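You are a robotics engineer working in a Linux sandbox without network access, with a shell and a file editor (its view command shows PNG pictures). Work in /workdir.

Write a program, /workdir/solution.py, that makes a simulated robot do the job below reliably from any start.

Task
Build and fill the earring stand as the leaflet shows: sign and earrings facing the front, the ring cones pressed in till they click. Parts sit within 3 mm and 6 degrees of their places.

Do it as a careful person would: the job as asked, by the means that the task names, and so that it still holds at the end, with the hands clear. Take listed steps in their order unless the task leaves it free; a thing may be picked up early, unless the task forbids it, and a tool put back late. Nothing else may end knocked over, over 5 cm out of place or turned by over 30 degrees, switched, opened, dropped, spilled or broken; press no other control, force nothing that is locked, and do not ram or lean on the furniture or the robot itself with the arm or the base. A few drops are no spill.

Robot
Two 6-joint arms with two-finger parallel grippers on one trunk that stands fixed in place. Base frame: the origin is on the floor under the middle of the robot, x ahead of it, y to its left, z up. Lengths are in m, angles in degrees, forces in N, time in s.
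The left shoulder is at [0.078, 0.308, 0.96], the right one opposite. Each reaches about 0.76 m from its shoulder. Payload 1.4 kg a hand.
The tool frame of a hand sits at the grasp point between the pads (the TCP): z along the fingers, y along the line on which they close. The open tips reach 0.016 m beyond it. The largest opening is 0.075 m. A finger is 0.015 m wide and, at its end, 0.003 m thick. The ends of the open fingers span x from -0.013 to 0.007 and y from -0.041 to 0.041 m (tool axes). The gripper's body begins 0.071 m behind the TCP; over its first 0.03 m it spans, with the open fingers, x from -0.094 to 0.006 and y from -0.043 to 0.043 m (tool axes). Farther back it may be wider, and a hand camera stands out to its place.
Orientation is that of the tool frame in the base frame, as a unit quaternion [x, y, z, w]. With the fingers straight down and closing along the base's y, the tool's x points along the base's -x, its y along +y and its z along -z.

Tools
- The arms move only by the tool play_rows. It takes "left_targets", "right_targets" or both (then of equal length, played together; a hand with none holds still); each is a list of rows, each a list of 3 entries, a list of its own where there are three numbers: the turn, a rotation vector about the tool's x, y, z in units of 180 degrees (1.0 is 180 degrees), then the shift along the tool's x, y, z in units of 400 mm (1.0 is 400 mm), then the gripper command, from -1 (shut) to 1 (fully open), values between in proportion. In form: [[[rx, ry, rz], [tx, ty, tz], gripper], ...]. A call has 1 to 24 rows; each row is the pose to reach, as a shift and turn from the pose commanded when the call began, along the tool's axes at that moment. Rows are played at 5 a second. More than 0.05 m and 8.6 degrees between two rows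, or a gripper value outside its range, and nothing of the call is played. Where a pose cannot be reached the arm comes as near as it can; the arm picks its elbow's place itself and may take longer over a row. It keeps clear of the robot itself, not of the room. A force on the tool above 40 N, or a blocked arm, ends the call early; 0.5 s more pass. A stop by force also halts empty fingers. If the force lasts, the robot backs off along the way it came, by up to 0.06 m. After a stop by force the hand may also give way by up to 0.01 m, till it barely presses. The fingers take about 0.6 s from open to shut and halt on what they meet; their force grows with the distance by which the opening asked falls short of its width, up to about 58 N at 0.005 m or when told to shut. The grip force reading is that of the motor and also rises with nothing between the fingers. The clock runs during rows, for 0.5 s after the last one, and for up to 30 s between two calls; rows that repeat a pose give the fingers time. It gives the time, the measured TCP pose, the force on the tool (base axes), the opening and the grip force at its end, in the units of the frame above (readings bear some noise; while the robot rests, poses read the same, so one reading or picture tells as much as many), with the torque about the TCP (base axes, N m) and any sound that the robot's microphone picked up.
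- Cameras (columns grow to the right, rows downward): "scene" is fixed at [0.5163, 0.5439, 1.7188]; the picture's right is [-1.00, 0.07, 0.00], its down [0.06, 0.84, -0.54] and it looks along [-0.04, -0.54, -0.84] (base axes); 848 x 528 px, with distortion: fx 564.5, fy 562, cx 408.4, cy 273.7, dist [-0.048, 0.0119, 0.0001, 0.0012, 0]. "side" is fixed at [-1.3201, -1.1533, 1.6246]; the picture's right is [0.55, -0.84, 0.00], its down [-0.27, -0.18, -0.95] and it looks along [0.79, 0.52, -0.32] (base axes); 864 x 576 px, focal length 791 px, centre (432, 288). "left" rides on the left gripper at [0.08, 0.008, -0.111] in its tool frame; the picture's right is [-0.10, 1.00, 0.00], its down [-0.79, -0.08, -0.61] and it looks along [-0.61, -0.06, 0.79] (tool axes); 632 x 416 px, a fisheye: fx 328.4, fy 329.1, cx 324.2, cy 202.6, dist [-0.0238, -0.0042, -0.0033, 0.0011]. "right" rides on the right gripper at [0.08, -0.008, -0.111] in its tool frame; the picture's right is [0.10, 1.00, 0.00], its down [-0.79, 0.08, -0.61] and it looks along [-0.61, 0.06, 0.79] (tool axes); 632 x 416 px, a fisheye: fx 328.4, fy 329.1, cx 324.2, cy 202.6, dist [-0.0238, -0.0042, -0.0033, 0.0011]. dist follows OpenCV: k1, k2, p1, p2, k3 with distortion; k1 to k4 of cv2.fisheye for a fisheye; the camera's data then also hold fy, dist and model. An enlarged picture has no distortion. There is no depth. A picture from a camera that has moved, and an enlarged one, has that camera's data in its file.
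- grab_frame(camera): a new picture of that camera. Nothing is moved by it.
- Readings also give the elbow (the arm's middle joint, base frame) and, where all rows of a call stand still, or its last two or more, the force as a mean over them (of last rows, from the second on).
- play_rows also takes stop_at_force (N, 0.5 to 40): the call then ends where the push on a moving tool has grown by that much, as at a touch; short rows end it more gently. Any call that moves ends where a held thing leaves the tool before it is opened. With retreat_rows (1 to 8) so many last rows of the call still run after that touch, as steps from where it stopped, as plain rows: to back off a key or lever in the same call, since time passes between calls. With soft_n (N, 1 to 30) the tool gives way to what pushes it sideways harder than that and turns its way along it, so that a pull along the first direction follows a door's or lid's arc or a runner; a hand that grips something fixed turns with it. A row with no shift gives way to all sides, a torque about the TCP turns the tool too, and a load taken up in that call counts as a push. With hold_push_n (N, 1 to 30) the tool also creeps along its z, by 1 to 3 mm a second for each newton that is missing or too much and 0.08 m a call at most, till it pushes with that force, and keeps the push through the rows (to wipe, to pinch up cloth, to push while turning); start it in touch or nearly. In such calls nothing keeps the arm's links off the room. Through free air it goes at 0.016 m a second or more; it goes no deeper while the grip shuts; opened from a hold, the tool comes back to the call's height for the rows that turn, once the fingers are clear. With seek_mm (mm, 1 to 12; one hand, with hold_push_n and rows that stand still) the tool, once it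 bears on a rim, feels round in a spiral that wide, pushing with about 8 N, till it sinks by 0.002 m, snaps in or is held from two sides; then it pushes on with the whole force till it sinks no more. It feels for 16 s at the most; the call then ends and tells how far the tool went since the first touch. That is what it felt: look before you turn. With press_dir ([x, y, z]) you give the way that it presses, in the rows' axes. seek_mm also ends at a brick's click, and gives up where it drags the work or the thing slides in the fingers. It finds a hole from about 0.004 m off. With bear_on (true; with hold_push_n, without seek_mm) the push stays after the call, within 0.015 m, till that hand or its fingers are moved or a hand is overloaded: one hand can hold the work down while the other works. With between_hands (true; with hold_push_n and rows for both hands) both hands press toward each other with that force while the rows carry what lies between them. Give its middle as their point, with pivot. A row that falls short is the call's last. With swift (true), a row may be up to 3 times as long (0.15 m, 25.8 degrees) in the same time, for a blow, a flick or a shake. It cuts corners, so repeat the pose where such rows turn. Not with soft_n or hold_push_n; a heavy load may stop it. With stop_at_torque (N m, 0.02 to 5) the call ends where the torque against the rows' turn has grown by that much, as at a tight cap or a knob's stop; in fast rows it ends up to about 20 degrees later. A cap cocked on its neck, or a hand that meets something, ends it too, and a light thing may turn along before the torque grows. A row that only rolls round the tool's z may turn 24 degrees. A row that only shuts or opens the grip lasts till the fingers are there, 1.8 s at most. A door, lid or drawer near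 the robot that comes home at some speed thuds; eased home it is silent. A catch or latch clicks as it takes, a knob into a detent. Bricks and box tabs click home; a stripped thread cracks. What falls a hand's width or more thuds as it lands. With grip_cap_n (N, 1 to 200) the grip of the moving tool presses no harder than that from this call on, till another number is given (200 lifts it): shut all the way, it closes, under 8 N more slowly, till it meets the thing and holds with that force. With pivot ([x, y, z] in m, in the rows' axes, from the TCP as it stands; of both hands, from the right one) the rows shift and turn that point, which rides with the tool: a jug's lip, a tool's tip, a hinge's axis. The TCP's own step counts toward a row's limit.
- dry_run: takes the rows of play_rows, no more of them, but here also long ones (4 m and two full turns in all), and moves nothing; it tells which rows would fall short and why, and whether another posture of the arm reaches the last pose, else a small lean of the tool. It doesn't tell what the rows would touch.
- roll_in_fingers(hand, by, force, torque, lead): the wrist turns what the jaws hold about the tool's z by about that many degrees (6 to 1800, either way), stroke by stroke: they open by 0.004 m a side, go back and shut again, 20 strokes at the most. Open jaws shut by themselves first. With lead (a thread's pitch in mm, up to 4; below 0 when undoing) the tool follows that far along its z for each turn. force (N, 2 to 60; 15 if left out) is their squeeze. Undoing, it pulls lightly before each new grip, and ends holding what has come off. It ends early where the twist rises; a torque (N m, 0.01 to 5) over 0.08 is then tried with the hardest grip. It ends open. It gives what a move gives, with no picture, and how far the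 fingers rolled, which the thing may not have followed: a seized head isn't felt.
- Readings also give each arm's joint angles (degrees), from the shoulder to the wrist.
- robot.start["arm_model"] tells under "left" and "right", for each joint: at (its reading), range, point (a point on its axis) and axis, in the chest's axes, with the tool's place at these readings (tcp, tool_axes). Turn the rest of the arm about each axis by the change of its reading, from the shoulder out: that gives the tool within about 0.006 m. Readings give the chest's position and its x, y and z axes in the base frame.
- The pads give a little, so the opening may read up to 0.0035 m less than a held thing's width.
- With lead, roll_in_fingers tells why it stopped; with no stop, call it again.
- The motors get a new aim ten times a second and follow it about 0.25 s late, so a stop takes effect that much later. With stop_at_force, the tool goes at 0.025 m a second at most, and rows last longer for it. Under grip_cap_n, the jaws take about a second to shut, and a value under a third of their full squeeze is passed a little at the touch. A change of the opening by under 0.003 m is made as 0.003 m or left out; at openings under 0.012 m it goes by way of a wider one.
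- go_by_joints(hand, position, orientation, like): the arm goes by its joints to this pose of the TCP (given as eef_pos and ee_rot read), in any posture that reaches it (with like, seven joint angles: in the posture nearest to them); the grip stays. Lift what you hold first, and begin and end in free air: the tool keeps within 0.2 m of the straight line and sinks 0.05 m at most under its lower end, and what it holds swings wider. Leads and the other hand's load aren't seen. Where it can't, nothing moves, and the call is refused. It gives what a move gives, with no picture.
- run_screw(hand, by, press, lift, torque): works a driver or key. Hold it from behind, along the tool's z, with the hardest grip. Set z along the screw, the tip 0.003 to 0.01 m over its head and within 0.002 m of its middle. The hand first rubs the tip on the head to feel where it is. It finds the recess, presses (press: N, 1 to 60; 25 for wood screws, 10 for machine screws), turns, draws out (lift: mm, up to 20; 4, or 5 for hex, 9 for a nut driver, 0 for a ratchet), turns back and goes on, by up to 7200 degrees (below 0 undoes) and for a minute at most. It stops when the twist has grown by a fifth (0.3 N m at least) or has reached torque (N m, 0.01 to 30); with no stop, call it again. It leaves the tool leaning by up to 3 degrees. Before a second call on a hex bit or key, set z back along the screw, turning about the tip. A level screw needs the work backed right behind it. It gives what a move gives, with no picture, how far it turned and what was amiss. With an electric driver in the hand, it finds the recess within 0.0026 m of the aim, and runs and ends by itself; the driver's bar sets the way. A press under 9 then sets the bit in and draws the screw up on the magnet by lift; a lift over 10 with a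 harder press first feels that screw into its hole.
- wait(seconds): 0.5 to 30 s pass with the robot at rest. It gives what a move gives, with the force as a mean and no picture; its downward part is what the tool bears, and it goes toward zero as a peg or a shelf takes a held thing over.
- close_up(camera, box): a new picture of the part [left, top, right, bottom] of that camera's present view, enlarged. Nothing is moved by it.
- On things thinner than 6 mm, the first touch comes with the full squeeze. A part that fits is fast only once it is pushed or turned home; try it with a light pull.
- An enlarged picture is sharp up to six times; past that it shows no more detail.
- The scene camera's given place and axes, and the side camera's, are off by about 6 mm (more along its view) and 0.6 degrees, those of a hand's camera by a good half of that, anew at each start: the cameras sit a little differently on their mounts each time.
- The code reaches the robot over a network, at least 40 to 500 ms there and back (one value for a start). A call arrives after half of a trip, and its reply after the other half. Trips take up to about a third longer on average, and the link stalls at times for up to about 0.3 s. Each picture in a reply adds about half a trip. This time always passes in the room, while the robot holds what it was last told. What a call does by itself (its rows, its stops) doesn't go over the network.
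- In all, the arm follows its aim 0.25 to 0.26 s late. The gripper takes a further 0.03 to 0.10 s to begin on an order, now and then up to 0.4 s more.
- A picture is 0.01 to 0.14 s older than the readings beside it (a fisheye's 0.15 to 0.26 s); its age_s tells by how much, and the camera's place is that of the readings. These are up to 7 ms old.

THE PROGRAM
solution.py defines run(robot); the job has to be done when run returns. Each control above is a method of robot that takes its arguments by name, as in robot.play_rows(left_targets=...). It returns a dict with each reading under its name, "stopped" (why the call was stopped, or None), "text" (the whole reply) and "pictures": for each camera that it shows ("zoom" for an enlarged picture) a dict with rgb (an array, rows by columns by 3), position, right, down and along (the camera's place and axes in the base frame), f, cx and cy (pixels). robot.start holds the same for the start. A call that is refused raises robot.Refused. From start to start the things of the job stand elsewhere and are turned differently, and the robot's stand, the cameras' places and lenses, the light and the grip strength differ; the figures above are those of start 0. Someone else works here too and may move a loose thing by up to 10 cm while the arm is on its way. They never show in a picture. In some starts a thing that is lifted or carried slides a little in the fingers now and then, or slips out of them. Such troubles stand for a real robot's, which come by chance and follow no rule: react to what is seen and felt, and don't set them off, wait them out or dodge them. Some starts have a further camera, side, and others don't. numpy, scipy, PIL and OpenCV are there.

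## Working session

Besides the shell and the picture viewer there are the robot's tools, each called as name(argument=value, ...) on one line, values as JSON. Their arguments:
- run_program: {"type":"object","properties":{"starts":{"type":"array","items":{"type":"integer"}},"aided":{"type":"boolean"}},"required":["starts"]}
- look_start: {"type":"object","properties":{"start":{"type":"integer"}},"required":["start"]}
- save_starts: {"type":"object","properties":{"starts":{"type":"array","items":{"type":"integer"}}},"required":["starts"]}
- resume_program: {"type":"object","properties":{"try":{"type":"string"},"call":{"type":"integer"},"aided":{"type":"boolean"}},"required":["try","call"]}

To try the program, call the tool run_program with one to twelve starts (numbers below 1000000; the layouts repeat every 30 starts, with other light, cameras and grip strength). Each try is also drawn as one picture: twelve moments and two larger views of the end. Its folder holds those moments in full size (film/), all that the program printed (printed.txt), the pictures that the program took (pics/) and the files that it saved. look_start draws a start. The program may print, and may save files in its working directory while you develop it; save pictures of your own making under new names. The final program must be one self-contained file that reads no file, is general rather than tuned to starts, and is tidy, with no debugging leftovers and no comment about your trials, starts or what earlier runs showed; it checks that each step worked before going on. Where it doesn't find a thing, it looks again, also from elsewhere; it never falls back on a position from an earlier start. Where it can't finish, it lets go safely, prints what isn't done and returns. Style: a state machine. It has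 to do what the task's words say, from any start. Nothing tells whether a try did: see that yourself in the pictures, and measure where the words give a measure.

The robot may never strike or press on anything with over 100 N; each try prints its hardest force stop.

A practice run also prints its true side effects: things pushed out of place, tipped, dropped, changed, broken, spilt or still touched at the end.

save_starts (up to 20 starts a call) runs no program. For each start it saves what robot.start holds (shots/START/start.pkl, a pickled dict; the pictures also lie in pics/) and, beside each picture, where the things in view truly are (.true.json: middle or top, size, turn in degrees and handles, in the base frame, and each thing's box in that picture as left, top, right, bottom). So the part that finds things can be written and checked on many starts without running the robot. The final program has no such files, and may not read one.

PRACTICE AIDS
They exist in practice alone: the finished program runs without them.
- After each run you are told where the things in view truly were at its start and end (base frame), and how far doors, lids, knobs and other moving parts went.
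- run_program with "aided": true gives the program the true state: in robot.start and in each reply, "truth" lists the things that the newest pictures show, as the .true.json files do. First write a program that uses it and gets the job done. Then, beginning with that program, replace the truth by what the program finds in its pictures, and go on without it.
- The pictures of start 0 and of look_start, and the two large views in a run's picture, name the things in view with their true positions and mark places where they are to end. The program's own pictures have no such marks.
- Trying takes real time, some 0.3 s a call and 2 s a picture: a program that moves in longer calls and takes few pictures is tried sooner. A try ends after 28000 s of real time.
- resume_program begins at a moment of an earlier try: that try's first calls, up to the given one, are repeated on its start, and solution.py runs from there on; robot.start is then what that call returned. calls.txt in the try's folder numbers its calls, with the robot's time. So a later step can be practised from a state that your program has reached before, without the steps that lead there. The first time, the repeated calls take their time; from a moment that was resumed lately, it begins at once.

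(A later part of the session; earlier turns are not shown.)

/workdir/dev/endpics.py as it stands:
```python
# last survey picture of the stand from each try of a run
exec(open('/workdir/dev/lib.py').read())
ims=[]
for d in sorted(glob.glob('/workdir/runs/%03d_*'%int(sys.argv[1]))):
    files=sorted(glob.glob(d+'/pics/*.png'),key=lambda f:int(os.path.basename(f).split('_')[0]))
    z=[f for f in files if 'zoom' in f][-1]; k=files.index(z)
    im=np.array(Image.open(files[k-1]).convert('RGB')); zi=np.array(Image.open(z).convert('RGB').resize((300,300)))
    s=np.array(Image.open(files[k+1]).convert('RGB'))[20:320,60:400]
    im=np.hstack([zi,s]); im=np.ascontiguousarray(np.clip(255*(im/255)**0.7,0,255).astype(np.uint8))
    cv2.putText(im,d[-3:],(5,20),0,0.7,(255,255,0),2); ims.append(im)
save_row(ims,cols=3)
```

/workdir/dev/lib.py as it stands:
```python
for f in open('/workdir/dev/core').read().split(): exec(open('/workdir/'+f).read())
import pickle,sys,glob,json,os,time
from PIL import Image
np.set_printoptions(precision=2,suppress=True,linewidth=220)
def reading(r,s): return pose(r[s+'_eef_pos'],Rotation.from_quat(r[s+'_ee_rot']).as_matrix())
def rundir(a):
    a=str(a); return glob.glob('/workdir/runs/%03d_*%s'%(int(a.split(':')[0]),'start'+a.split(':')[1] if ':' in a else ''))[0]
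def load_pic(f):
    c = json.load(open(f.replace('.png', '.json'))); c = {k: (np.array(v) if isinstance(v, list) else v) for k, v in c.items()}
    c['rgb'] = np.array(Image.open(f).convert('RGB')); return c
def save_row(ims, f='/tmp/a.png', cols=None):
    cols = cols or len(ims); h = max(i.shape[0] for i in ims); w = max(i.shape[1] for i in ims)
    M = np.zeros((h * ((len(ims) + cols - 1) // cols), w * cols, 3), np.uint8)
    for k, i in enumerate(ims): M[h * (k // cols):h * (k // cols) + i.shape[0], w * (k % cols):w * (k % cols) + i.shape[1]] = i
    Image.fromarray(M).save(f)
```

run_program(starts=[349,350,351,352,353,354,355,356,357,358])

```text
start 349: the program ran to its end; ended at 1663 s after 866 calls; force stops 0; side effects: none; picture: runs/049_start349/film.png
truly, at the start (base frame, m): stepped cheek middle [0.538, 0.29, 0.843], turned -90.0 degrees; stepped cheek middle [0.538, 0.345, 0.843], turned -90.0 degrees; slotted card rail middle [0.327, 0.34, 0.763], turned -83.0 degrees; slotted card rail middle [0.375, 0.1, 0.763], turned -90.0 degrees; slotted card rail middle [0.407, -0.224, 0.763], turned -72.0 degrees; earring sign middle [0.525, 0.455, 0.777], turned 0.0 degrees; red earring card middle [0.472, -0.239, 0.783], turned -90.0 degrees; blue earring card middle [0.472, -0.167, 0.783], turned -90.0 degrees; green earring card middle [0.472, -0.095, 0.783], turned -90.0 degrees; green earring card middle [0.527, -0.095, 0.783], turned -90.0 degrees; red earring card middle [0.527, -0.239, 0.783], turned -90.0 degrees; blue earring card middle [0.527, -0.167, 0.783], turned -90.0 degrees; blue earring card middle [0.582, -0.167, 0.783], turned -90.0 degrees; green earring card middle [0.582, -0.095, 0.783], turned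 -90.0 degrees; red earring card middle [0.582, -0.239, 0.783], turned -90.0 degrees; ring cone middle [0.505, 0.4, 0.787], turned -90.0 degrees
truly, at the end (base frame, m): stepped cheek middle [0.46, -0.011, 0.847], turned -90.0 degrees; stepped cheek middle [0.459, 0.185, 0.847], turned -90.0 degrees; slotted card rail middle [0.407, 0.086, 0.794], turned -90.0 degrees; slotted card rail middle [0.483, 0.088, 0.85], turned -90.0 degrees; slotted card rail middle [0.445, 0.087, 0.822], turned -90.0 degrees; earring sign middle [0.516, 0.088, 0.928], turned -90.0 degrees; red earring card middle [0.479, 0.026, 0.878], turned -90.0 degrees; blue earring card middle [0.479, 0.15, 0.878], turned -90.0 degrees; green earring card middle [0.479, 0.088, 0.878], turned -90.0 degrees; green earring card middle [0.441, 0.149, 0.85], turned -90.0 degrees; red earring card middle [0.441, 0.087, 0.85], turned -90.0 degrees; blue earring card middle [0.441, 0.025, 0.85], turned -90.0 degrees; blue earring card middle [0.403, 0.086, 0.822], turned -90.0 degrees; green earring card middle [0.403, 0.024, 0.822], turned -90.0 degrees; red earring card middle [0.403, 0.148, 0.822], turned -90.0 degrees; ring cone middle [0.366, 0.002, 0.792], turned -90.0 degrees
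fetch: the rail is not where it was
The earring stand is built and filled.

start 350: the program ran to its end; ended at 1721 s after 928 calls; force stops 0; side effects: none; picture: runs/049_start350/film.png
truly, at the start (base frame, m): stepped cheek middle [0.538, 0.09, 0.843], turned -90.0 degrees; stepped cheek middle [0.538, 0.145, 0.843], turned -90.0 degrees; slotted card rail middle [0.37, 0.165, 0.763], turned -90.0 degrees; slotted card rail middle [0.354, -0.15, 0.763], turned -118.0 degrees; slotted card rail middle [0.43, -0.502, 0.763], turned 98.0 degrees; earring sign middle [0.525, 0.255, 0.777], turned 0.0 degrees; red earring card middle [0.472, -0.439, 0.783], turned -90.0 degrees; blue earring card middle [0.472, -0.367, 0.783], turned -90.0 degrees; green earring card middle [0.472, -0.295, 0.783], turned -90.0 degrees; green earring card middle [0.527, -0.295, 0.783], turned -90.0 degrees; red earring card middle [0.527, -0.439, 0.783], turned -90.0 degrees; blue earring card middle [0.527, -0.367, 0.783], turned -90.0 degrees; blue earring card middle [0.582, -0.367, 0.783], turned -90.0 degrees; green earring card middle [0.582, -0.295, 0.783], turned -90.0 degrees; red earring card middle [0.582, -0.439, 0.783], turned -90.0 degrees; ring cone middle [0.505, 0.2, 0.787], turned -90.0 degrees
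truly, at the end (base frame, m): stepped cheek middle [0.443, -0.168, 0.847], turned -90.0 degrees; stepped cheek middle [0.445, 0.029, 0.847], turned -90.0 degrees; slotted card rail middle [0.467, -0.07, 0.85], turned -90.0 degrees; slotted card rail middle [0.429, -0.07, 0.822], turned 90.0 degrees; slotted card rail middle [0.391, -0.069, 0.794], turned -90.0 degrees; earring sign middle [0.5, -0.07, 0.928], turned -90.0 degrees; red earring card middle [0.463, -0.132, 0.878], turned -90.0 degrees; blue earring card middle [0.464, -0.008, 0.878], turned -90.0 degrees; green earring card middle [0.464, -0.07, 0.878], turned -90.0 degrees; green earring card middle [0.426, -0.008, 0.85], turned -90.0 degrees; red earring card middle [0.426, -0.07, 0.85], turned -90.0 degrees; blue earring card middle [0.425, -0.132, 0.85], turned -90.0 degrees; blue earring card middle [0.39, -0.07, 0.822], turned -90.0 degrees; green earring card middle [0.39, -0.131, 0.822], turned -90.0 degrees; red earring card middle [0.391, -0.008, 0.822], turned -90.0 degrees; ring cone middle [0.35, -0.154, 0.792], turned -91.0 degrees
fetch: the card has slid in the fingers
The earring stand is built and filled.

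start 351: the program ran to its end; ended at 1741 s after 887 calls; force stops 0; side effects: none; picture: runs/049_start351/film.png
truly, at the start (base frame, m): stepped cheek middle [0.538, 0.19, 0.843], turned -90.0 degrees; stepped cheek middle [0.538, 0.245, 0.843], turned -90.0 degrees; slotted card rail middle [0.37, 0.265, 0.763], turned -90.0 degrees; slotted card rail middle [0.375, 0.0, 0.763], turned -90.0 degrees; slotted card rail middle [0.405, -0.426, 0.748], turned -175.0 degrees; earring sign middle [0.525, 0.355, 0.777], turned 0.0 degrees; red earring card middle [0.472, -0.339, 0.783], turned -90.0 degrees; blue earring card middle [0.472, -0.267, 0.783], turned -90.0 degrees; green earring card middle [0.472, -0.195, 0.783], turned -90.0 degrees; green earring card middle [0.527, -0.195, 0.783], turned -90.0 degrees; red earring card middle [0.527, -0.339, 0.783], turned -90.0 degrees; blue earring card middle [0.527, -0.267, 0.783], turned -90.0 degrees; blue earring card middle [0.582, -0.267, 0.783], turned -90.0 degrees; green earring card middle [0.582, -0.195, 0.783], turned -90.0 degrees; red earring card middle [0.582, -0.339, 0.783], turned -90.0 degrees; ring cone middle [0.505, 0.3, 0.787], turned -90.0 degrees
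truly, at the end (base frame, m): stepped cheek middle [0.45, -0.074, 0.847], turned -89.0 degrees; stepped cheek middle [0.448, 0.122, 0.847], turned -89.0 degrees; slotted card rail middle [0.434, 0.024, 0.822], turned -90.0 degrees; slotted card rail middle [0.472, 0.025, 0.85], turned -90.0 degrees; slotted card rail middle [0.396, 0.023, 0.794], turned -90.0 degrees; earring sign middle [0.505, 0.025, 0.928], turned -90.0 degrees; red earring card middle [0.469, -0.038, 0.878], turned -90.0 degrees; blue earring card middle [0.468, 0.086, 0.878], turned -90.0 degrees; green earring card middle [0.468, 0.024, 0.878], turned -90.0 degrees; green earring card middle [0.43, 0.086, 0.85], turned -90.0 degrees; red earring card middle [0.43, 0.024, 0.85], turned -90.0 degrees; blue earring card middle [0.431, -0.038, 0.85], turned -90.0 degrees; blue earring card middle [0.392, 0.023, 0.822], turned -90.0 degrees; green earring card middle [0.393, -0.039, 0.822], turned -90.0 degrees; red earring card middle [0.392, 0.085, 0.822], turned -90.0 degrees; ring cone middle [0.356, -0.061, 0.792], turned -89.0 degrees
fetch: the rail is not where it was
The earring stand is built and filled.

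start 352: the program ran to its end; ended at 1373 s after 852 calls; force stops 0; side effects: none; picture: runs/049_start352/film.png
truly, at the start (base frame, m): stepped cheek middle [0.538, 0.09, 0.843], turned -90.0 degrees; stepped cheek middle [0.538, 0.145, 0.843], turned -90.0 degrees; slotted card rail middle [0.342, 0.157, 0.763], turned 93.0 degrees; slotted card rail middle [0.375, -0.1, 0.763], turned -90.0 degrees; slotted card rail middle [0.385, -0.365, 0.763], turned -90.0 degrees; earring sign middle [0.525, 0.255, 0.777], turned 0.0 degrees; red earring card middle [0.472, -0.439, 0.783], turned -90.0 degrees; blue earring card middle [0.472, -0.367, 0.783], turned -90.0 degrees; green earring card middle [0.472, -0.295, 0.783], turned -90.0 degrees; green earring card middle [0.527, -0.295, 0.783], turned -90.0 degrees; red earring card middle [0.527, -0.439, 0.783], turned -90.0 degrees; blue earring card middle [0.527, -0.367, 0.783], turned -90.0 degrees; blue earring card middle [0.582, -0.367, 0.783], turned -90.0 degrees; green earring card middle [0.582, -0.295, 0.783], turned -90.0 degrees; red earring card middle [0.582, -0.439, 0.783], turned -90.0 degrees; ring cone middle [0.505, 0.2, 0.787], turned -90.0 degrees
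truly, at the end (base frame, m): stepped cheek middle [0.441, -0.167, 0.847], turned -89.0 degrees; stepped cheek middle [0.439, 0.029, 0.847], turned -89.0 degrees; slotted card rail middle [0.387, -0.07, 0.794], turned 91.0 degrees; slotted card rail middle [0.463, -0.069, 0.85], turned 91.0 degrees; slotted card rail middle [0.425, -0.07, 0.822], turned -89.0 degrees; earring sign middle [0.496, -0.068, 0.928], turned -90.0 degrees; red earring card middle [0.46, -0.132, 0.878], turned -89.0 degrees; blue earring card middle [0.459, -0.008, 0.878], turned -89.0 degrees; green earring card middle [0.459, -0.07, 0.878], turned -89.0 degrees; green earring card middle [0.421, -0.008, 0.85], turned -89.0 degrees; red earring card middle [0.421, -0.07, 0.85], turned -89.0 degrees; blue earring card middle [0.422, -0.132, 0.85], turned -89.0 degrees; blue earring card middle [0.383, -0.07, 0.822], turned -89.0 degrees; green earring card middle [0.384, -0.133, 0.822], turned -89.0 degrees; red earring card middle [0.383, -0.009, 0.822], turned -89.0 degrees; ring cone middle [0.347, -0.155, 0.792], turned -90.0 degrees
The earring stand is built and filled.

start 353: the program ran to its end; ended at 1590 s after 863 calls; force stops 0; side effects: none; picture: runs/049_start353/film.png
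truly, at the start (base frame, m): stepped cheek middle [0.538, 0.19, 0.843], turned -90.0 degrees; stepped cheek middle [0.538, 0.245, 0.843], turned -90.0 degrees; slotted card rail middle [0.389, 0.182, 0.763], turned 79.0 degrees; slotted card rail middle [0.37, -0.117, 0.763], turned -107.0 degrees; slotted card rail middle [0.44, -0.414, 0.759], turned -170.0 degrees; earring sign middle [0.525, 0.355, 0.777], turned 0.0 degrees; red earring card middle [0.472, -0.339, 0.783], turned -90.0 degrees; blue earring card middle [0.472, -0.267, 0.783], turned -90.0 degrees; green earring card middle [0.472, -0.195, 0.783], turned -90.0 degrees; green earring card middle [0.527, -0.195, 0.783], turned -90.0 degrees; red earring card middle [0.527, -0.339, 0.783], turned -90.0 degrees; blue earring card middle [0.527, -0.267, 0.783], turned -90.0 degrees; blue earring card middle [0.582, -0.267, 0.783], turned -90.0 degrees; green earring card middle [0.582, -0.195, 0.783], turned -90.0 degrees; red earring card middle [0.582, -0.339, 0.783], turned -90.0 degrees; ring cone middle [0.505, 0.3, 0.787], turned -90.0 degrees
truly, at the end (base frame, m): stepped cheek middle [0.441, -0.064, 0.847], turned -90.0 degrees; stepped cheek middle [0.44, 0.132, 0.847], turned -90.0 degrees; slotted card rail middle [0.426, 0.034, 0.822], turned -90.0 degrees; slotted card rail middle [0.463, 0.034, 0.85], turned 90.0 degrees; slotted card rail middle [0.388, 0.034, 0.794], turned -90.0 degrees; earring sign middle [0.496, 0.035, 0.928], turned -90.0 degrees; red earring card middle [0.46, -0.028, 0.878], turned -90.0 degrees; blue earring card middle [0.46, 0.096, 0.878], turned -90.0 degrees; green earring card middle [0.46, 0.033, 0.878], turned -90.0 degrees; green earring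 card middle [0.422, 0.095, 0.85], turned -90.0 degrees; red earring card middle [0.422, 0.033, 0.85], turned -90.0 degrees; blue earring card middle [0.422, -0.029, 0.85], turned -90.0 degrees; blue earring card middle [0.384, 0.033, 0.822], turned -90.0 degrees; green earring card middle [0.385, -0.029, 0.822], turned -90.0 degrees; red earring card middle [0.384, 0.095, 0.822], turned -90.0 degrees; ring cone middle [0.348, -0.051, 0.792], turned -90.0 degrees
The earring stand is built and filled.

start 354: the program ran to its end; ended at 1402 s after 754 calls; force stops 0; side effects: none; picture: runs/049_start354/film.png
truly, at the start (base frame, m): stepped cheek middle [0.438, 0.14, 0.843], turned -90.0 degrees; stepped cheek middle [0.438, 0.195, 0.843], turned -90.0 degrees; slotted card rail middle [0.27, 0.215, 0.763], turned -90.0 degrees; slotted card rail middle [0.275, -0.05, 0.763], turned -90.0 degrees; slotted card rail middle [0.422, -0.482, 0.751], turned 7.0 degrees; earring sign middle [0.425, 0.305, 0.777], turned 0.0 degrees; red earring card middle [0.372, -0.389, 0.783], turned -90.0 degrees; blue earring card middle [0.372, -0.317, 0.783], turned -90.0 degrees; green earring card middle [0.372, -0.245, 0.783], turned -90.0 degrees; green earring card middle [0.427, -0.245, 0.783], turned -90.0 degrees; red earring card middle [0.427, -0.389, 0.783], turned -90.0 degrees; blue earring card middle [0.427, -0.317, 0.783], turned -90.0 degrees; blue earring card middle [0.482, -0.317, 0.783], turned -90.0 degrees; green earring card middle [0.482, -0.245, 0.783], turned -90.0 degrees; red earring card middle [0.482, -0.389, 0.783], turned -90.0 degrees; ring cone middle [0.405, 0.25, 0.787], turned -90.0 degrees
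truly, at the end (base frame, m): stepped cheek middle [0.449, -0.148, 0.847], turned -90.0 degrees; stepped cheek middle [0.449, 0.048, 0.847], turned -90.0 degrees; slotted card rail middle [0.434, -0.05, 0.822], turned -90.0 degrees; slotted card rail middle [0.472, -0.05, 0.85], turned -90.0 degrees; slotted card rail middle [0.396, -0.05, 0.794], turned 90.0 degrees; earring sign middle [0.505, -0.049, 0.928], turned -90.0 degrees; red earring card middle [0.468, -0.112, 0.878], turned -90.0 degrees; blue earring card middle [0.469, 0.012, 0.878], turned -90.0 degrees; green earring card middle [0.468, -0.05, 0.878], turned -90.0 degrees; green earring card middle [0.431, 0.012, 0.85], turned -90.0 degrees; red earring card middle [0.431, -0.05, 0.85], turned -90.0 degrees; blue earring card middle [0.431, -0.112, 0.85], turned -90.0 degrees; blue earring card middle [0.393, -0.051, 0.822], turned -90.0 degrees; green earring card middle [0.393, -0.113, 0.822], turned -90.0 degrees; red earring card middle [0.393, 0.011, 0.822], turned -90.0 degrees; ring cone middle [0.356, -0.134, 0.792], turned -90.0 degrees
fetch: the card has slid in the fingers
The earring stand is built and filled.

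start 355: the program ran to its end; ended at 1725 s after 832 calls; force stops 0; side effects: none; picture: runs/049_start355/film.png
truly, at the start (base frame, m): stepped cheek middle [0.538, 0.19, 0.843], turned -90.0 degrees; stepped cheek middle [0.538, 0.245, 0.843], turned -90.0 degrees; slotted card rail middle [0.37, 0.265, 0.763], turned -90.0 degrees; slotted card rail middle [0.375, 0.0, 0.763], turned -90.0 degrees; slotted card rail middle [0.477, -0.415, 0.759], turned -13.0 degrees; earring sign middle [0.525, 0.355, 0.777], turned 0.0 degrees; red earring card middle [0.472, -0.339, 0.783], turned -90.0 degrees; blue earring card middle [0.472, -0.267, 0.783], turned -90.0 degrees; green earring card middle [0.472, -0.195, 0.783], turned -90.0 degrees; green earring card middle [0.527, -0.195, 0.783], turned -90.0 degrees; red earring card middle [0.527, -0.339, 0.783], turned -90.0 degrees; blue earring card middle [0.527, -0.267, 0.783], turned -90.0 degrees; blue earring card middle [0.582, -0.267, 0.783], turned -90.0 degrees; green earring card middle [0.582, -0.195, 0.783], turned -90.0 degrees; red earring card middle [0.582, -0.339, 0.783], turned -90.0 degrees; ring cone middle [0.505, 0.3, 0.787], turned -90.0 degrees
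truly, at the end (base frame, m): stepped cheek middle [0.443, -0.087, 0.847], turned -90.0 degrees; stepped cheek middle [0.442, 0.109, 0.847], turned -90.0 degrees; slotted card rail middle [0.428, 0.011, 0.822], turned -90.0 degrees; slotted card rail middle [0.466, 0.012, 0.85], turned -90.0 degrees; slotted card rail middle [0.39, 0.011, 0.794], turned 90.0 degrees; earring sign middle [0.499, 0.012, 0.928], turned -90.0 degrees; red earring card middle [0.462, -0.05, 0.878], turned -90.0 degrees; blue earring card middle [0.462, 0.074, 0.878], turned -90.0 degrees; green earring card middle [0.462, 0.011, 0.878], turned -90.0 degrees; green earring card middle [0.424, 0.072, 0.85], turned -90.0 degrees; red earring card middle [0.424, 0.01, 0.85], turned -90.0 degrees; blue earring card middle [0.424, -0.052, 0.85], turned -90.0 degrees; blue earring card middle [0.386, 0.01, 0.822], turned -90.0 degrees; green earring card middle [0.386, -0.052, 0.822], turned -90.0 degrees; red earring card middle [0.386, 0.072, 0.822], turned -90.0 degrees; ring cone middle [0.35, -0.074, 0.792], turned -89.0 degrees
The earring stand is built and filled.

start 356: the program ran to its end; ended at 1376 s after 835 calls; force stops 0; side effects: none; picture: runs/049_start356/film.png
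truly, at the start (base frame, m): stepped cheek middle [0.538, 0.24, 0.843], turned -90.0 degrees; stepped cheek middle [0.538, 0.295, 0.843], turned -90.0 degrees; slotted card rail middle [0.369, 0.388, 0.763], turned 92.0 degrees; slotted card rail middle [0.375, 0.05, 0.763], turned -90.0 degrees; slotted card rail middle [0.385, -0.215, 0.763], turned -90.0 degrees; earring sign middle [0.525, 0.405, 0.777], turned 0.0 degrees; red earring card middle [0.472, -0.289, 0.783], turned -90.0 degrees; blue earring card middle [0.472, -0.217, 0.783], turned -90.0 degrees; green earring card middle [0.472, -0.145, 0.783], turned -90.0 degrees; green earring card middle [0.527, -0.145, 0.783], turned -90.0 degrees; red earring card middle [0.527, -0.289, 0.783], turned -90.0 degrees; blue earring card middle [0.527, -0.217, 0.783], turned -90.0 degrees; blue earring card middle [0.582, -0.217, 0.783], turned -90.0 degrees; green earring card middle [0.582, -0.145, 0.783], turned -90.0 degrees; red earring card middle [0.582, -0.289, 0.783], turned -90.0 degrees; ring cone middle [0.505, 0.35, 0.787], turned -90.0 degrees
truly, at the end (base frame, m): stepped cheek middle [0.445, -0.058, 0.847], turned -90.0 degrees; stepped cheek middle [0.446, 0.138, 0.847], turned -90.0 degrees; slotted card rail middle [0.393, 0.04, 0.794], turned 90.0 degrees; slotted card rail middle [0.469, 0.04, 0.85], turned -90.0 degrees; slotted card rail middle [0.431, 0.04, 0.822], turned -90.0 degrees; earring sign middle [0.502, 0.04, 0.928], turned -90.0 degrees; red earring card middle [0.465, -0.022, 0.878], turned -90.0 degrees; blue earring card middle [0.466, 0.103, 0.878], turned -90.0 degrees; green earring card middle [0.465, 0.04, 0.878], turned -90.0 degrees; green earring card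 middle [0.428, 0.101, 0.85], turned -90.0 degrees; red earring card middle [0.427, 0.039, 0.85], turned -90.0 degrees; blue earring card middle [0.427, -0.023, 0.85], turned -90.0 degrees; blue earring card middle [0.389, 0.04, 0.822], turned -90.0 degrees; green earring card middle [0.389, -0.022, 0.822], turned -90.0 degrees; red earring card middle [0.389, 0.101, 0.822], turned -90.0 degrees; ring cone middle [0.352, -0.045, 0.792], turned -90.0 degrees
The earring stand is built and filled.

start 357: the program ran to its end; ended at 1571 s after 839 calls; force stops 0; side effects: none; picture: runs/049_start357/film.png
truly, at the start (base frame, m): stepped cheek middle [0.488, 0.14, 0.843], turned -90.0 degrees; stepped cheek middle [0.488, 0.195, 0.843], turned -90.0 degrees; slotted card rail middle [0.32, 0.215, 0.763], turned -90.0 degrees; slotted card rail middle [0.312, -0.066, 0.763], turned 106.0 degrees; slotted card rail middle [0.394, -0.464, 0.751], turned -178.0 degrees; earring sign middle [0.475, 0.305, 0.777], turned 0.0 degrees; red earring card middle [0.422, -0.389, 0.783], turned -90.0 degrees; blue earring card middle [0.422, -0.317, 0.783], turned -90.0 degrees; green earring card middle [0.422, -0.245, 0.783], turned -90.0 degrees; green earring card middle [0.477, -0.245, 0.783], turned -90.0 degrees; red earring card middle [0.477, -0.389, 0.783], turned -90.0 degrees; blue earring card middle [0.477, -0.317, 0.783], turned -90.0 degrees; blue earring card middle [0.532, -0.317, 0.783], turned -90.0 degrees; green earring card middle [0.532, -0.245, 0.783], turned -90.0 degrees; red earring card middle [0.532, -0.389, 0.783], turned -90.0 degrees; ring cone middle [0.455, 0.25, 0.787], turned -90.0 degrees
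truly, at the end (base frame, m): stepped cheek middle [0.443, -0.12, 0.847], turned -91.0 degrees; stepped cheek middle [0.447, 0.076, 0.847], turned -91.0 degrees; slotted card rail middle [0.431, -0.022, 0.822], turned -91.0 degrees; slotted card rail middle [0.469, -0.023, 0.85], turned 89.0 degrees; slotted card rail middle [0.393, -0.021, 0.794], turned -91.0 degrees; earring sign middle [0.501, -0.023, 0.928], turned -91.0 degrees; red earring card middle [0.464, -0.085, 0.878], turned -91.0 degrees; blue earring card middle [0.466, 0.039, 0.878], turned -91.0 degrees; green earring card middle [0.465, -0.023, 0.878], turned -91.0 degrees; green earring card middle [0.428, 0.039, 0.85], turned -91.0 degrees; red earring card middle [0.427, -0.023, 0.85], turned -91.0 degrees; blue earring card middle [0.426, -0.085, 0.85], turned -91.0 degrees; blue earring card middle [0.389, -0.022, 0.822], turned -91.0 degrees; green earring card middle [0.388, -0.084, 0.822], turned -91.0 degrees; red earring card middle [0.39, 0.04, 0.822], turned -91.0 degrees; ring cone middle [0.35, -0.105, 0.792], turned -89.0 degrees
fetch: the cheek has slid in the fingers
fetch: the card has slid in the fingers
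The earring stand is built and filled.

start 358: the program ran to its end; ended at 1532 s after 850 calls; force stops 0; side effects: none; picture: runs/049_start358/film.png
truly, at the start (base frame, m): stepped cheek middle [0.538, 0.14, 0.843], turned -90.0 degrees; stepped cheek middle [0.538, 0.195, 0.843], turned -90.0 degrees; slotted card rail middle [0.337, 0.252, 0.763], turned 64.0 degrees; slotted card rail middle [0.35, -0.149, 0.763], turned 86.0 degrees; slotted card rail middle [0.397, -0.355, 0.763], turned 85.0 degrees; earring sign middle [0.525, 0.305, 0.777], turned 0.0 degrees; red earring card middle [0.472, -0.389, 0.783], turned -90.0 degrees; blue earring card middle [0.472, -0.317, 0.783], turned -90.0 degrees; green earring card middle [0.472, -0.245, 0.783], turned -90.0 degrees; green earring card middle [0.527, -0.245, 0.783], turned -90.0 degrees; red earring card middle [0.527, -0.389, 0.783], turned -90.0 degrees; blue earring card middle [0.527, -0.317, 0.783], turned -90.0 degrees; blue earring card middle [0.582, -0.317, 0.783], turned -90.0 degrees; green earring card middle [0.582, -0.245, 0.783], turned -90.0 degrees; red earring card middle [0.582, -0.389, 0.783], turned -90.0 degrees; ring cone middle [0.505, 0.25, 0.787], turned -90.0 degrees
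truly, at the end (base frame, m): stepped cheek middle [0.453, -0.114, 0.847], turned -90.0 degrees; stepped cheek middle [0.454, 0.082, 0.847], turned -90.0 degrees; slotted card rail middle [0.401, -0.016, 0.794], turned -90.0 degrees; slotted card rail middle [0.477, -0.016, 0.85], turned -90.0 degrees; slotted card rail middle [0.439, -0.016, 0.822], turned -90.0 degrees; earring sign middle [0.509, -0.015, 0.928], turned -90.0 degrees; red earring card middle [0.473, -0.078, 0.878], turned -90.0 degrees; blue earring card middle [0.473, 0.046, 0.878], turned -90.0 degrees; green earring card middle [0.473, -0.016, 0.878], turned -90.0 degrees; green earring card middle [0.435, 0.046, 0.85], turned -90.0 degrees; red earring card middle [0.435, -0.017, 0.85], turned -90.0 degrees; blue earring card middle [0.435, -0.079, 0.85], turned -90.0 degrees; blue earring card middle [0.397, -0.017, 0.822], turned -90.0 degrees; green earring card middle [0.397, -0.079, 0.822], turned -90.0 degrees; red earring card middle [0.397, 0.045, 0.822], turned -90.0 degrees; ring cone middle [0.36, -0.101, 0.792], turned -90.0 degrees
The earring stand is built and filled.
```

```bash
cd /workdir && ls runs/049_start350 runs/049_start350/film && cat runs/049_start350/printed.txt | tail -20 && ls shots/0 shots/0/pics 2>/dev/null | head -30; python3 - <<'E'
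import json,glob
f=sorted(glob.glob('/workdir/shots/*/pics/*scene.true.json'))
print(f[:2])
d=json.load(open(f[0]))
print(json.dumps(d)[:2500])
E
grep -n -i "slot\|CARD" src/a_base.py src/b_shapes.py | head -50
```

```text
runs/049_start350:
calls.txt
film
film.png
pics
printed.txt
solution.py

runs/049_start350/film:
00_0s.png
01_36s.png
02_124s.png
03_210s.png
04_292s.png
05_402s.png
06_564s.png
07_776s.png
08_1017s.png
09_1259s.png
10_1476s.png
11_1721s.png
fetch: the card has slid in the fingers
The earring stand is built and filled.
shots/0:
pics
start.pkl

shots/0/pics:
000_left.json
000_left.png
000_left.true.json
000_right.json
000_right.png
000_right.true.json
000_scene.json
000_scene.png
000_scene.true.json
000_side.json
000_side.png
000_side.true.json
['/workdir/shots/0/pics/000_scene.true.json', '/workdir/shots/1/pics/000_scene.true.json']
{"time_s": 0.0, "things": [{"name": "stepped cheek", "centre": [0.538, 0.14, 0.843], "size": [0.006, 0.14, 0.179], "yaw": -90.0, "tilt": 0, "foot_top_z": [0.754, 0.933], "box": [332, 334, 420, 378]}, {"name": "stepped cheek", "centre": [0.538, 0.195, 0.843], "size": [0.006, 0.14, 0.179], "yaw": -90.0, "tilt": 0, "foot_top_z": [0.754, 0.933], "box": [332, 366, 422, 409]}, {"name": "slotted card rail", "centre": [0.37, 0.215, 0.763], "size": [0.226, 0.016, 0.022], "yaw": -90.0, "tilt": 0, "foot_top_z": [0.752, 0.774], "box": [466, 348, 494, 477]}, {"name": "slotted card rail", "centre": [0.375, -0.05, 0.763], "size": [0.226, 0.016, 0.022], "yaw": -90.0, "tilt": 0, "foot_top_z": [0.752, 0.774], "box": [448, 235, 469, 335]}, {"name": "slotted card rail", "centre": [0.385, -0.315, 0.763], "size": [0.226, 0.016, 0.022], "yaw": -90.0, "tilt": 0, "foot_top_z": [0.752, 0.774], "box": [431, 146, 448, 227]}, {"name": "earring sign",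 "centre": [0.525, 0.305, 0.777], "size": [0.23, 0.005, 0.042], "yaw": 0.0, "tilt": 0, "foot_top_z": [0.756, 0.798], "box": [322, 455, 464, 475]}, {"name": "red earring card", "centre": [0.472, -0.389, 0.783], "size": [0.044, 0.006, 0.056], "yaw": -90.0, "tilt": 1, "foot_top_z": [0.755, 0.811], "box": [397, 142, 401, 169]}, {"name": "blue earring card", "centre": [0.472, -0.317, 0.783], "size": [0.044, 0.006, 0.056], "yaw": -90.0, "tilt": 1, "foot_top_z": [0.755, 0.811], "box": [399, 165, 402, 192]}, {"name": "green earring card", "centre": [0.472, -0.245, 0.783], "size": [0.044, 0.006, 0.056], "yaw": -90.0, "tilt": 1, "foot_top_z": [0.755, 0.811], "box": [401, 189, 405, 217]}, {"name": "green earring card", "centre": [0.527, -0.245, 0.783], "size": [0.044, 0.006, 0.056], "yaw": -90.0, "tilt": 1, "foot_top_z": [0.755, 0.811], "box": [375, 191, 380, 219]}, {"name": "red earring card", "centre": [0.527, -0.389, 0.783], "size": [0.044, 0.006, 0.056], "yaw": -90.0, "tilt": 1, "foot_top_z": [0.755, 0.811], "box": [373, 143, 376, 170]}, {"name": "blue earring card", "centre": [0.527, -0.317, 0.783], "size": [0.044, 0.006, 0.056], "yaw": -90.0, "tilt": 1, "foot_top_z": [0.755, 0.811], "box": [374, 166, 378, 191]}, {"name": "blue earring card", "centre": [0.582, -0.317, 0.783], "size": [0.044, 0.006, 0.056], "yaw": -90.0, "tilt": 1, "foot_top_z": [0.755, 0.811], "box": [349, 167, 354, 195]}, {"name": "green earring card", "centre": [0.582, -0.245, 0.783], "size": [0.044, 0.006, 0.056], "yaw": -90.0, "tilt": 1, "foot_top_z": [0.755, 0.811], "box": 
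src/b_shapes.py:40:        """The rim of a dark slot or hole."""
src/b_shapes.py:45:    def slot(self, x, y, z, half_x, half_y):
src/b_shapes.py:126:CARD_PITCH, CARD_DEPTH = 62, 11
src/b_shapes.py:140:        shape.slot(15, side * CHEEK_Y, 0, 40.3, 3.3).opening(circle(HOLE_X, side * HOLE_Y, 0, 5.4))
src/b_shapes.py:155:        shape.slot(0, place * CARD_PITCH, RAIL_HEIGHT, 1.3, 22.6)
src/b_shapes.py:159:def card_shape():
src/b_shapes.py:165:    """The tray with what is fixed to it: strips for the cards and the sign, a holder for cheeks and cones."""
src/b_shapes.py:173:            shape.slot(x, y, HOLDER_HEIGHT, 1.4, 23.1)
src/b_shapes.py:177:BASE, CHEEK, RAIL, CARD, TRAY = base_shape(), cheek_shape(), rail_shape(), card_shape(), tray_shape()
```

View /workdir/runs/049_start350/film.png

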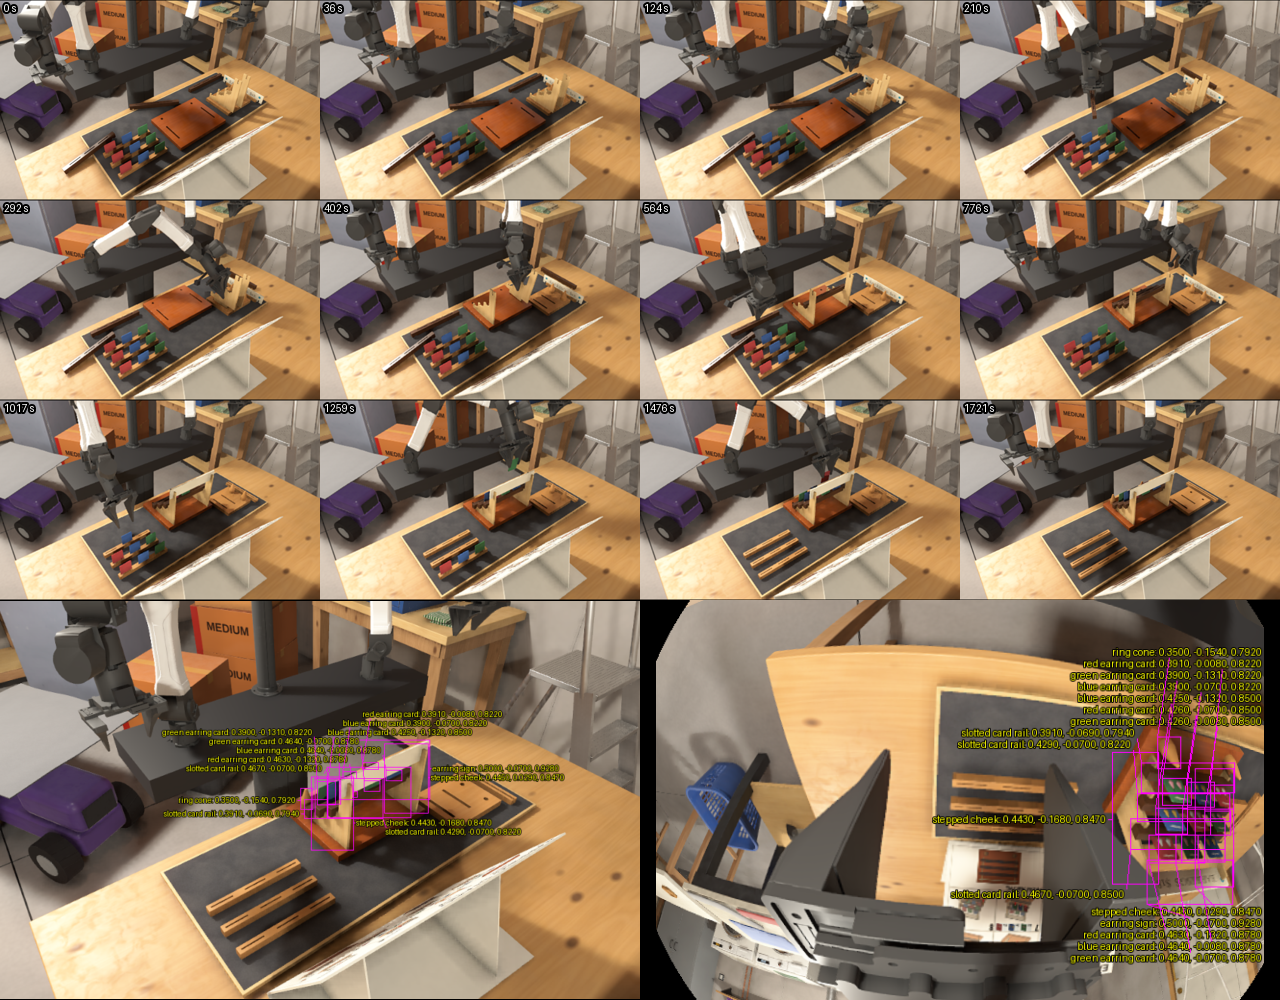

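```bash
cd /workdir && python3 dev/endpics.py 48 && cp /tmp/a.png /tmp/e48.png && python3 dev/endpics.py 49 && cp /tmp/a.png /tmp/e49.png && for r in 047 048 049; do for d in runs/${r}_start*; do echo "$d clicks=$(grep -ci click $d/calls.txt) :: $(tr '\n' '|' < $d/printed.txt)"; done; done; grep -n -i "click" solution.py; tail -5 runs/049_start350/calls.txt | cut -c1-300
```

```text
runs/047_start330 clicks=0 :: The earring stand is built and filled.|
runs/047_start331 clicks=0 :: fetch: the rail lies otherwise than it did|The earring stand is built and filled.|
runs/047_start332 clicks=0 :: The earring stand is built and filled.|
runs/047_start333 clicks=0 :: fit_in: the left hand does not get to its place|The earring stand is built and filled.|
runs/047_start334 clicks=0 :: fetch: the card has slid in the fingers|The earring stand is built and filled.|
runs/047_start335 clicks=0 :: fetch: the card has slid in the fingers|The earring stand is built and filled.|
runs/047_start336 clicks=0 :: fetch: the rail has slid in the fingers|park: the left arm fell short: stopped in row 7 (left hand): the held thing left the tool; the commanded pose is now the measured one|The earring stand is built and filled.|
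runs/047_start337 clicks=0 :: fetch: the rail is not where it was|The earring stand is built and filled.|
runs/047_start338 clicks=0 :: fetch: the rail is not where it was|The earring stand is built and filled.|
runs/047_start359 clicks=0 :: hand_over: the rail has slid in the other hand|The earring stand is built and filled.|
runs/048_start339 clicks=0 :: The earring stand is built and filled.|
runs/048_start340 clicks=0 :: The earring stand is built and filled.|
runs/048_start341 clicks=0 :: The earring stand is built and filled.|
runs/048_start342 clicks=0 :: The earring stand is built and filled.|
runs/048_start343 clicks=0 :: fetch: the card has slid in the fingers|The earring stand is built and filled.|
runs/048_start344 clicks=0 :: The earring stand is built and filled.|
runs/048_start345 clicks=0 :: The earring stand is built and filled.|
runs/048_start346 clicks=0 :: The earring stand is built and filled.|
runs/048_start347 clicks=0 :: The earring stand is built and filled.|
runs/048_start348 clicks=0 :: The earring stand is built and filled.|
runs/049_start349 clicks=0 :: fetch: the rail is not where it was|The earring stand is built and filled.|
runs/049_start350 clicks=0 :: fetch: the card has slid in the fingers|The earring stand is built and filled.|
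runs/049_start351 clicks=0 :: fetch: the rail is not where it was|The earring stand is built and filled.|
runs/049_start352 clicks=0 :: The earring stand is built and filled.|
runs/049_start353 clicks=0 :: The earring stand is built and filled.|
runs/049_start354 clicks=0 :: fetch: the card has slid in the fingers|The earring stand is built and filled.|
runs/049_start355 clicks=0 :: The earring stand is built and filled.|
runs/049_start356 clicks=0 :: The earring stand is built and filled.|
runs/049_start357 clicks=0 :: fetch: the cheek has slid in the fingers|fetch: the card has slid in the fingers|The earring stand is built and filled.|
runs/049_start358 clicks=0 :: The earring stand is built and filled.|
983:    snap: float = 0             # the hardest push for a part that has to click
1794:    def click_in(self, arm, seat):
2064:        if part.kind.snap and not self.hands.click_in(arm, seat()):
2065:            raise Trouble(f"the {self.seat.name} does not click")
924 1712.6 s play_rows
925 1712.8 s grab_frame
926 1716.7 s play_rows
927 1716.9 s grab_frame
928 1721.0 s play_rows
```

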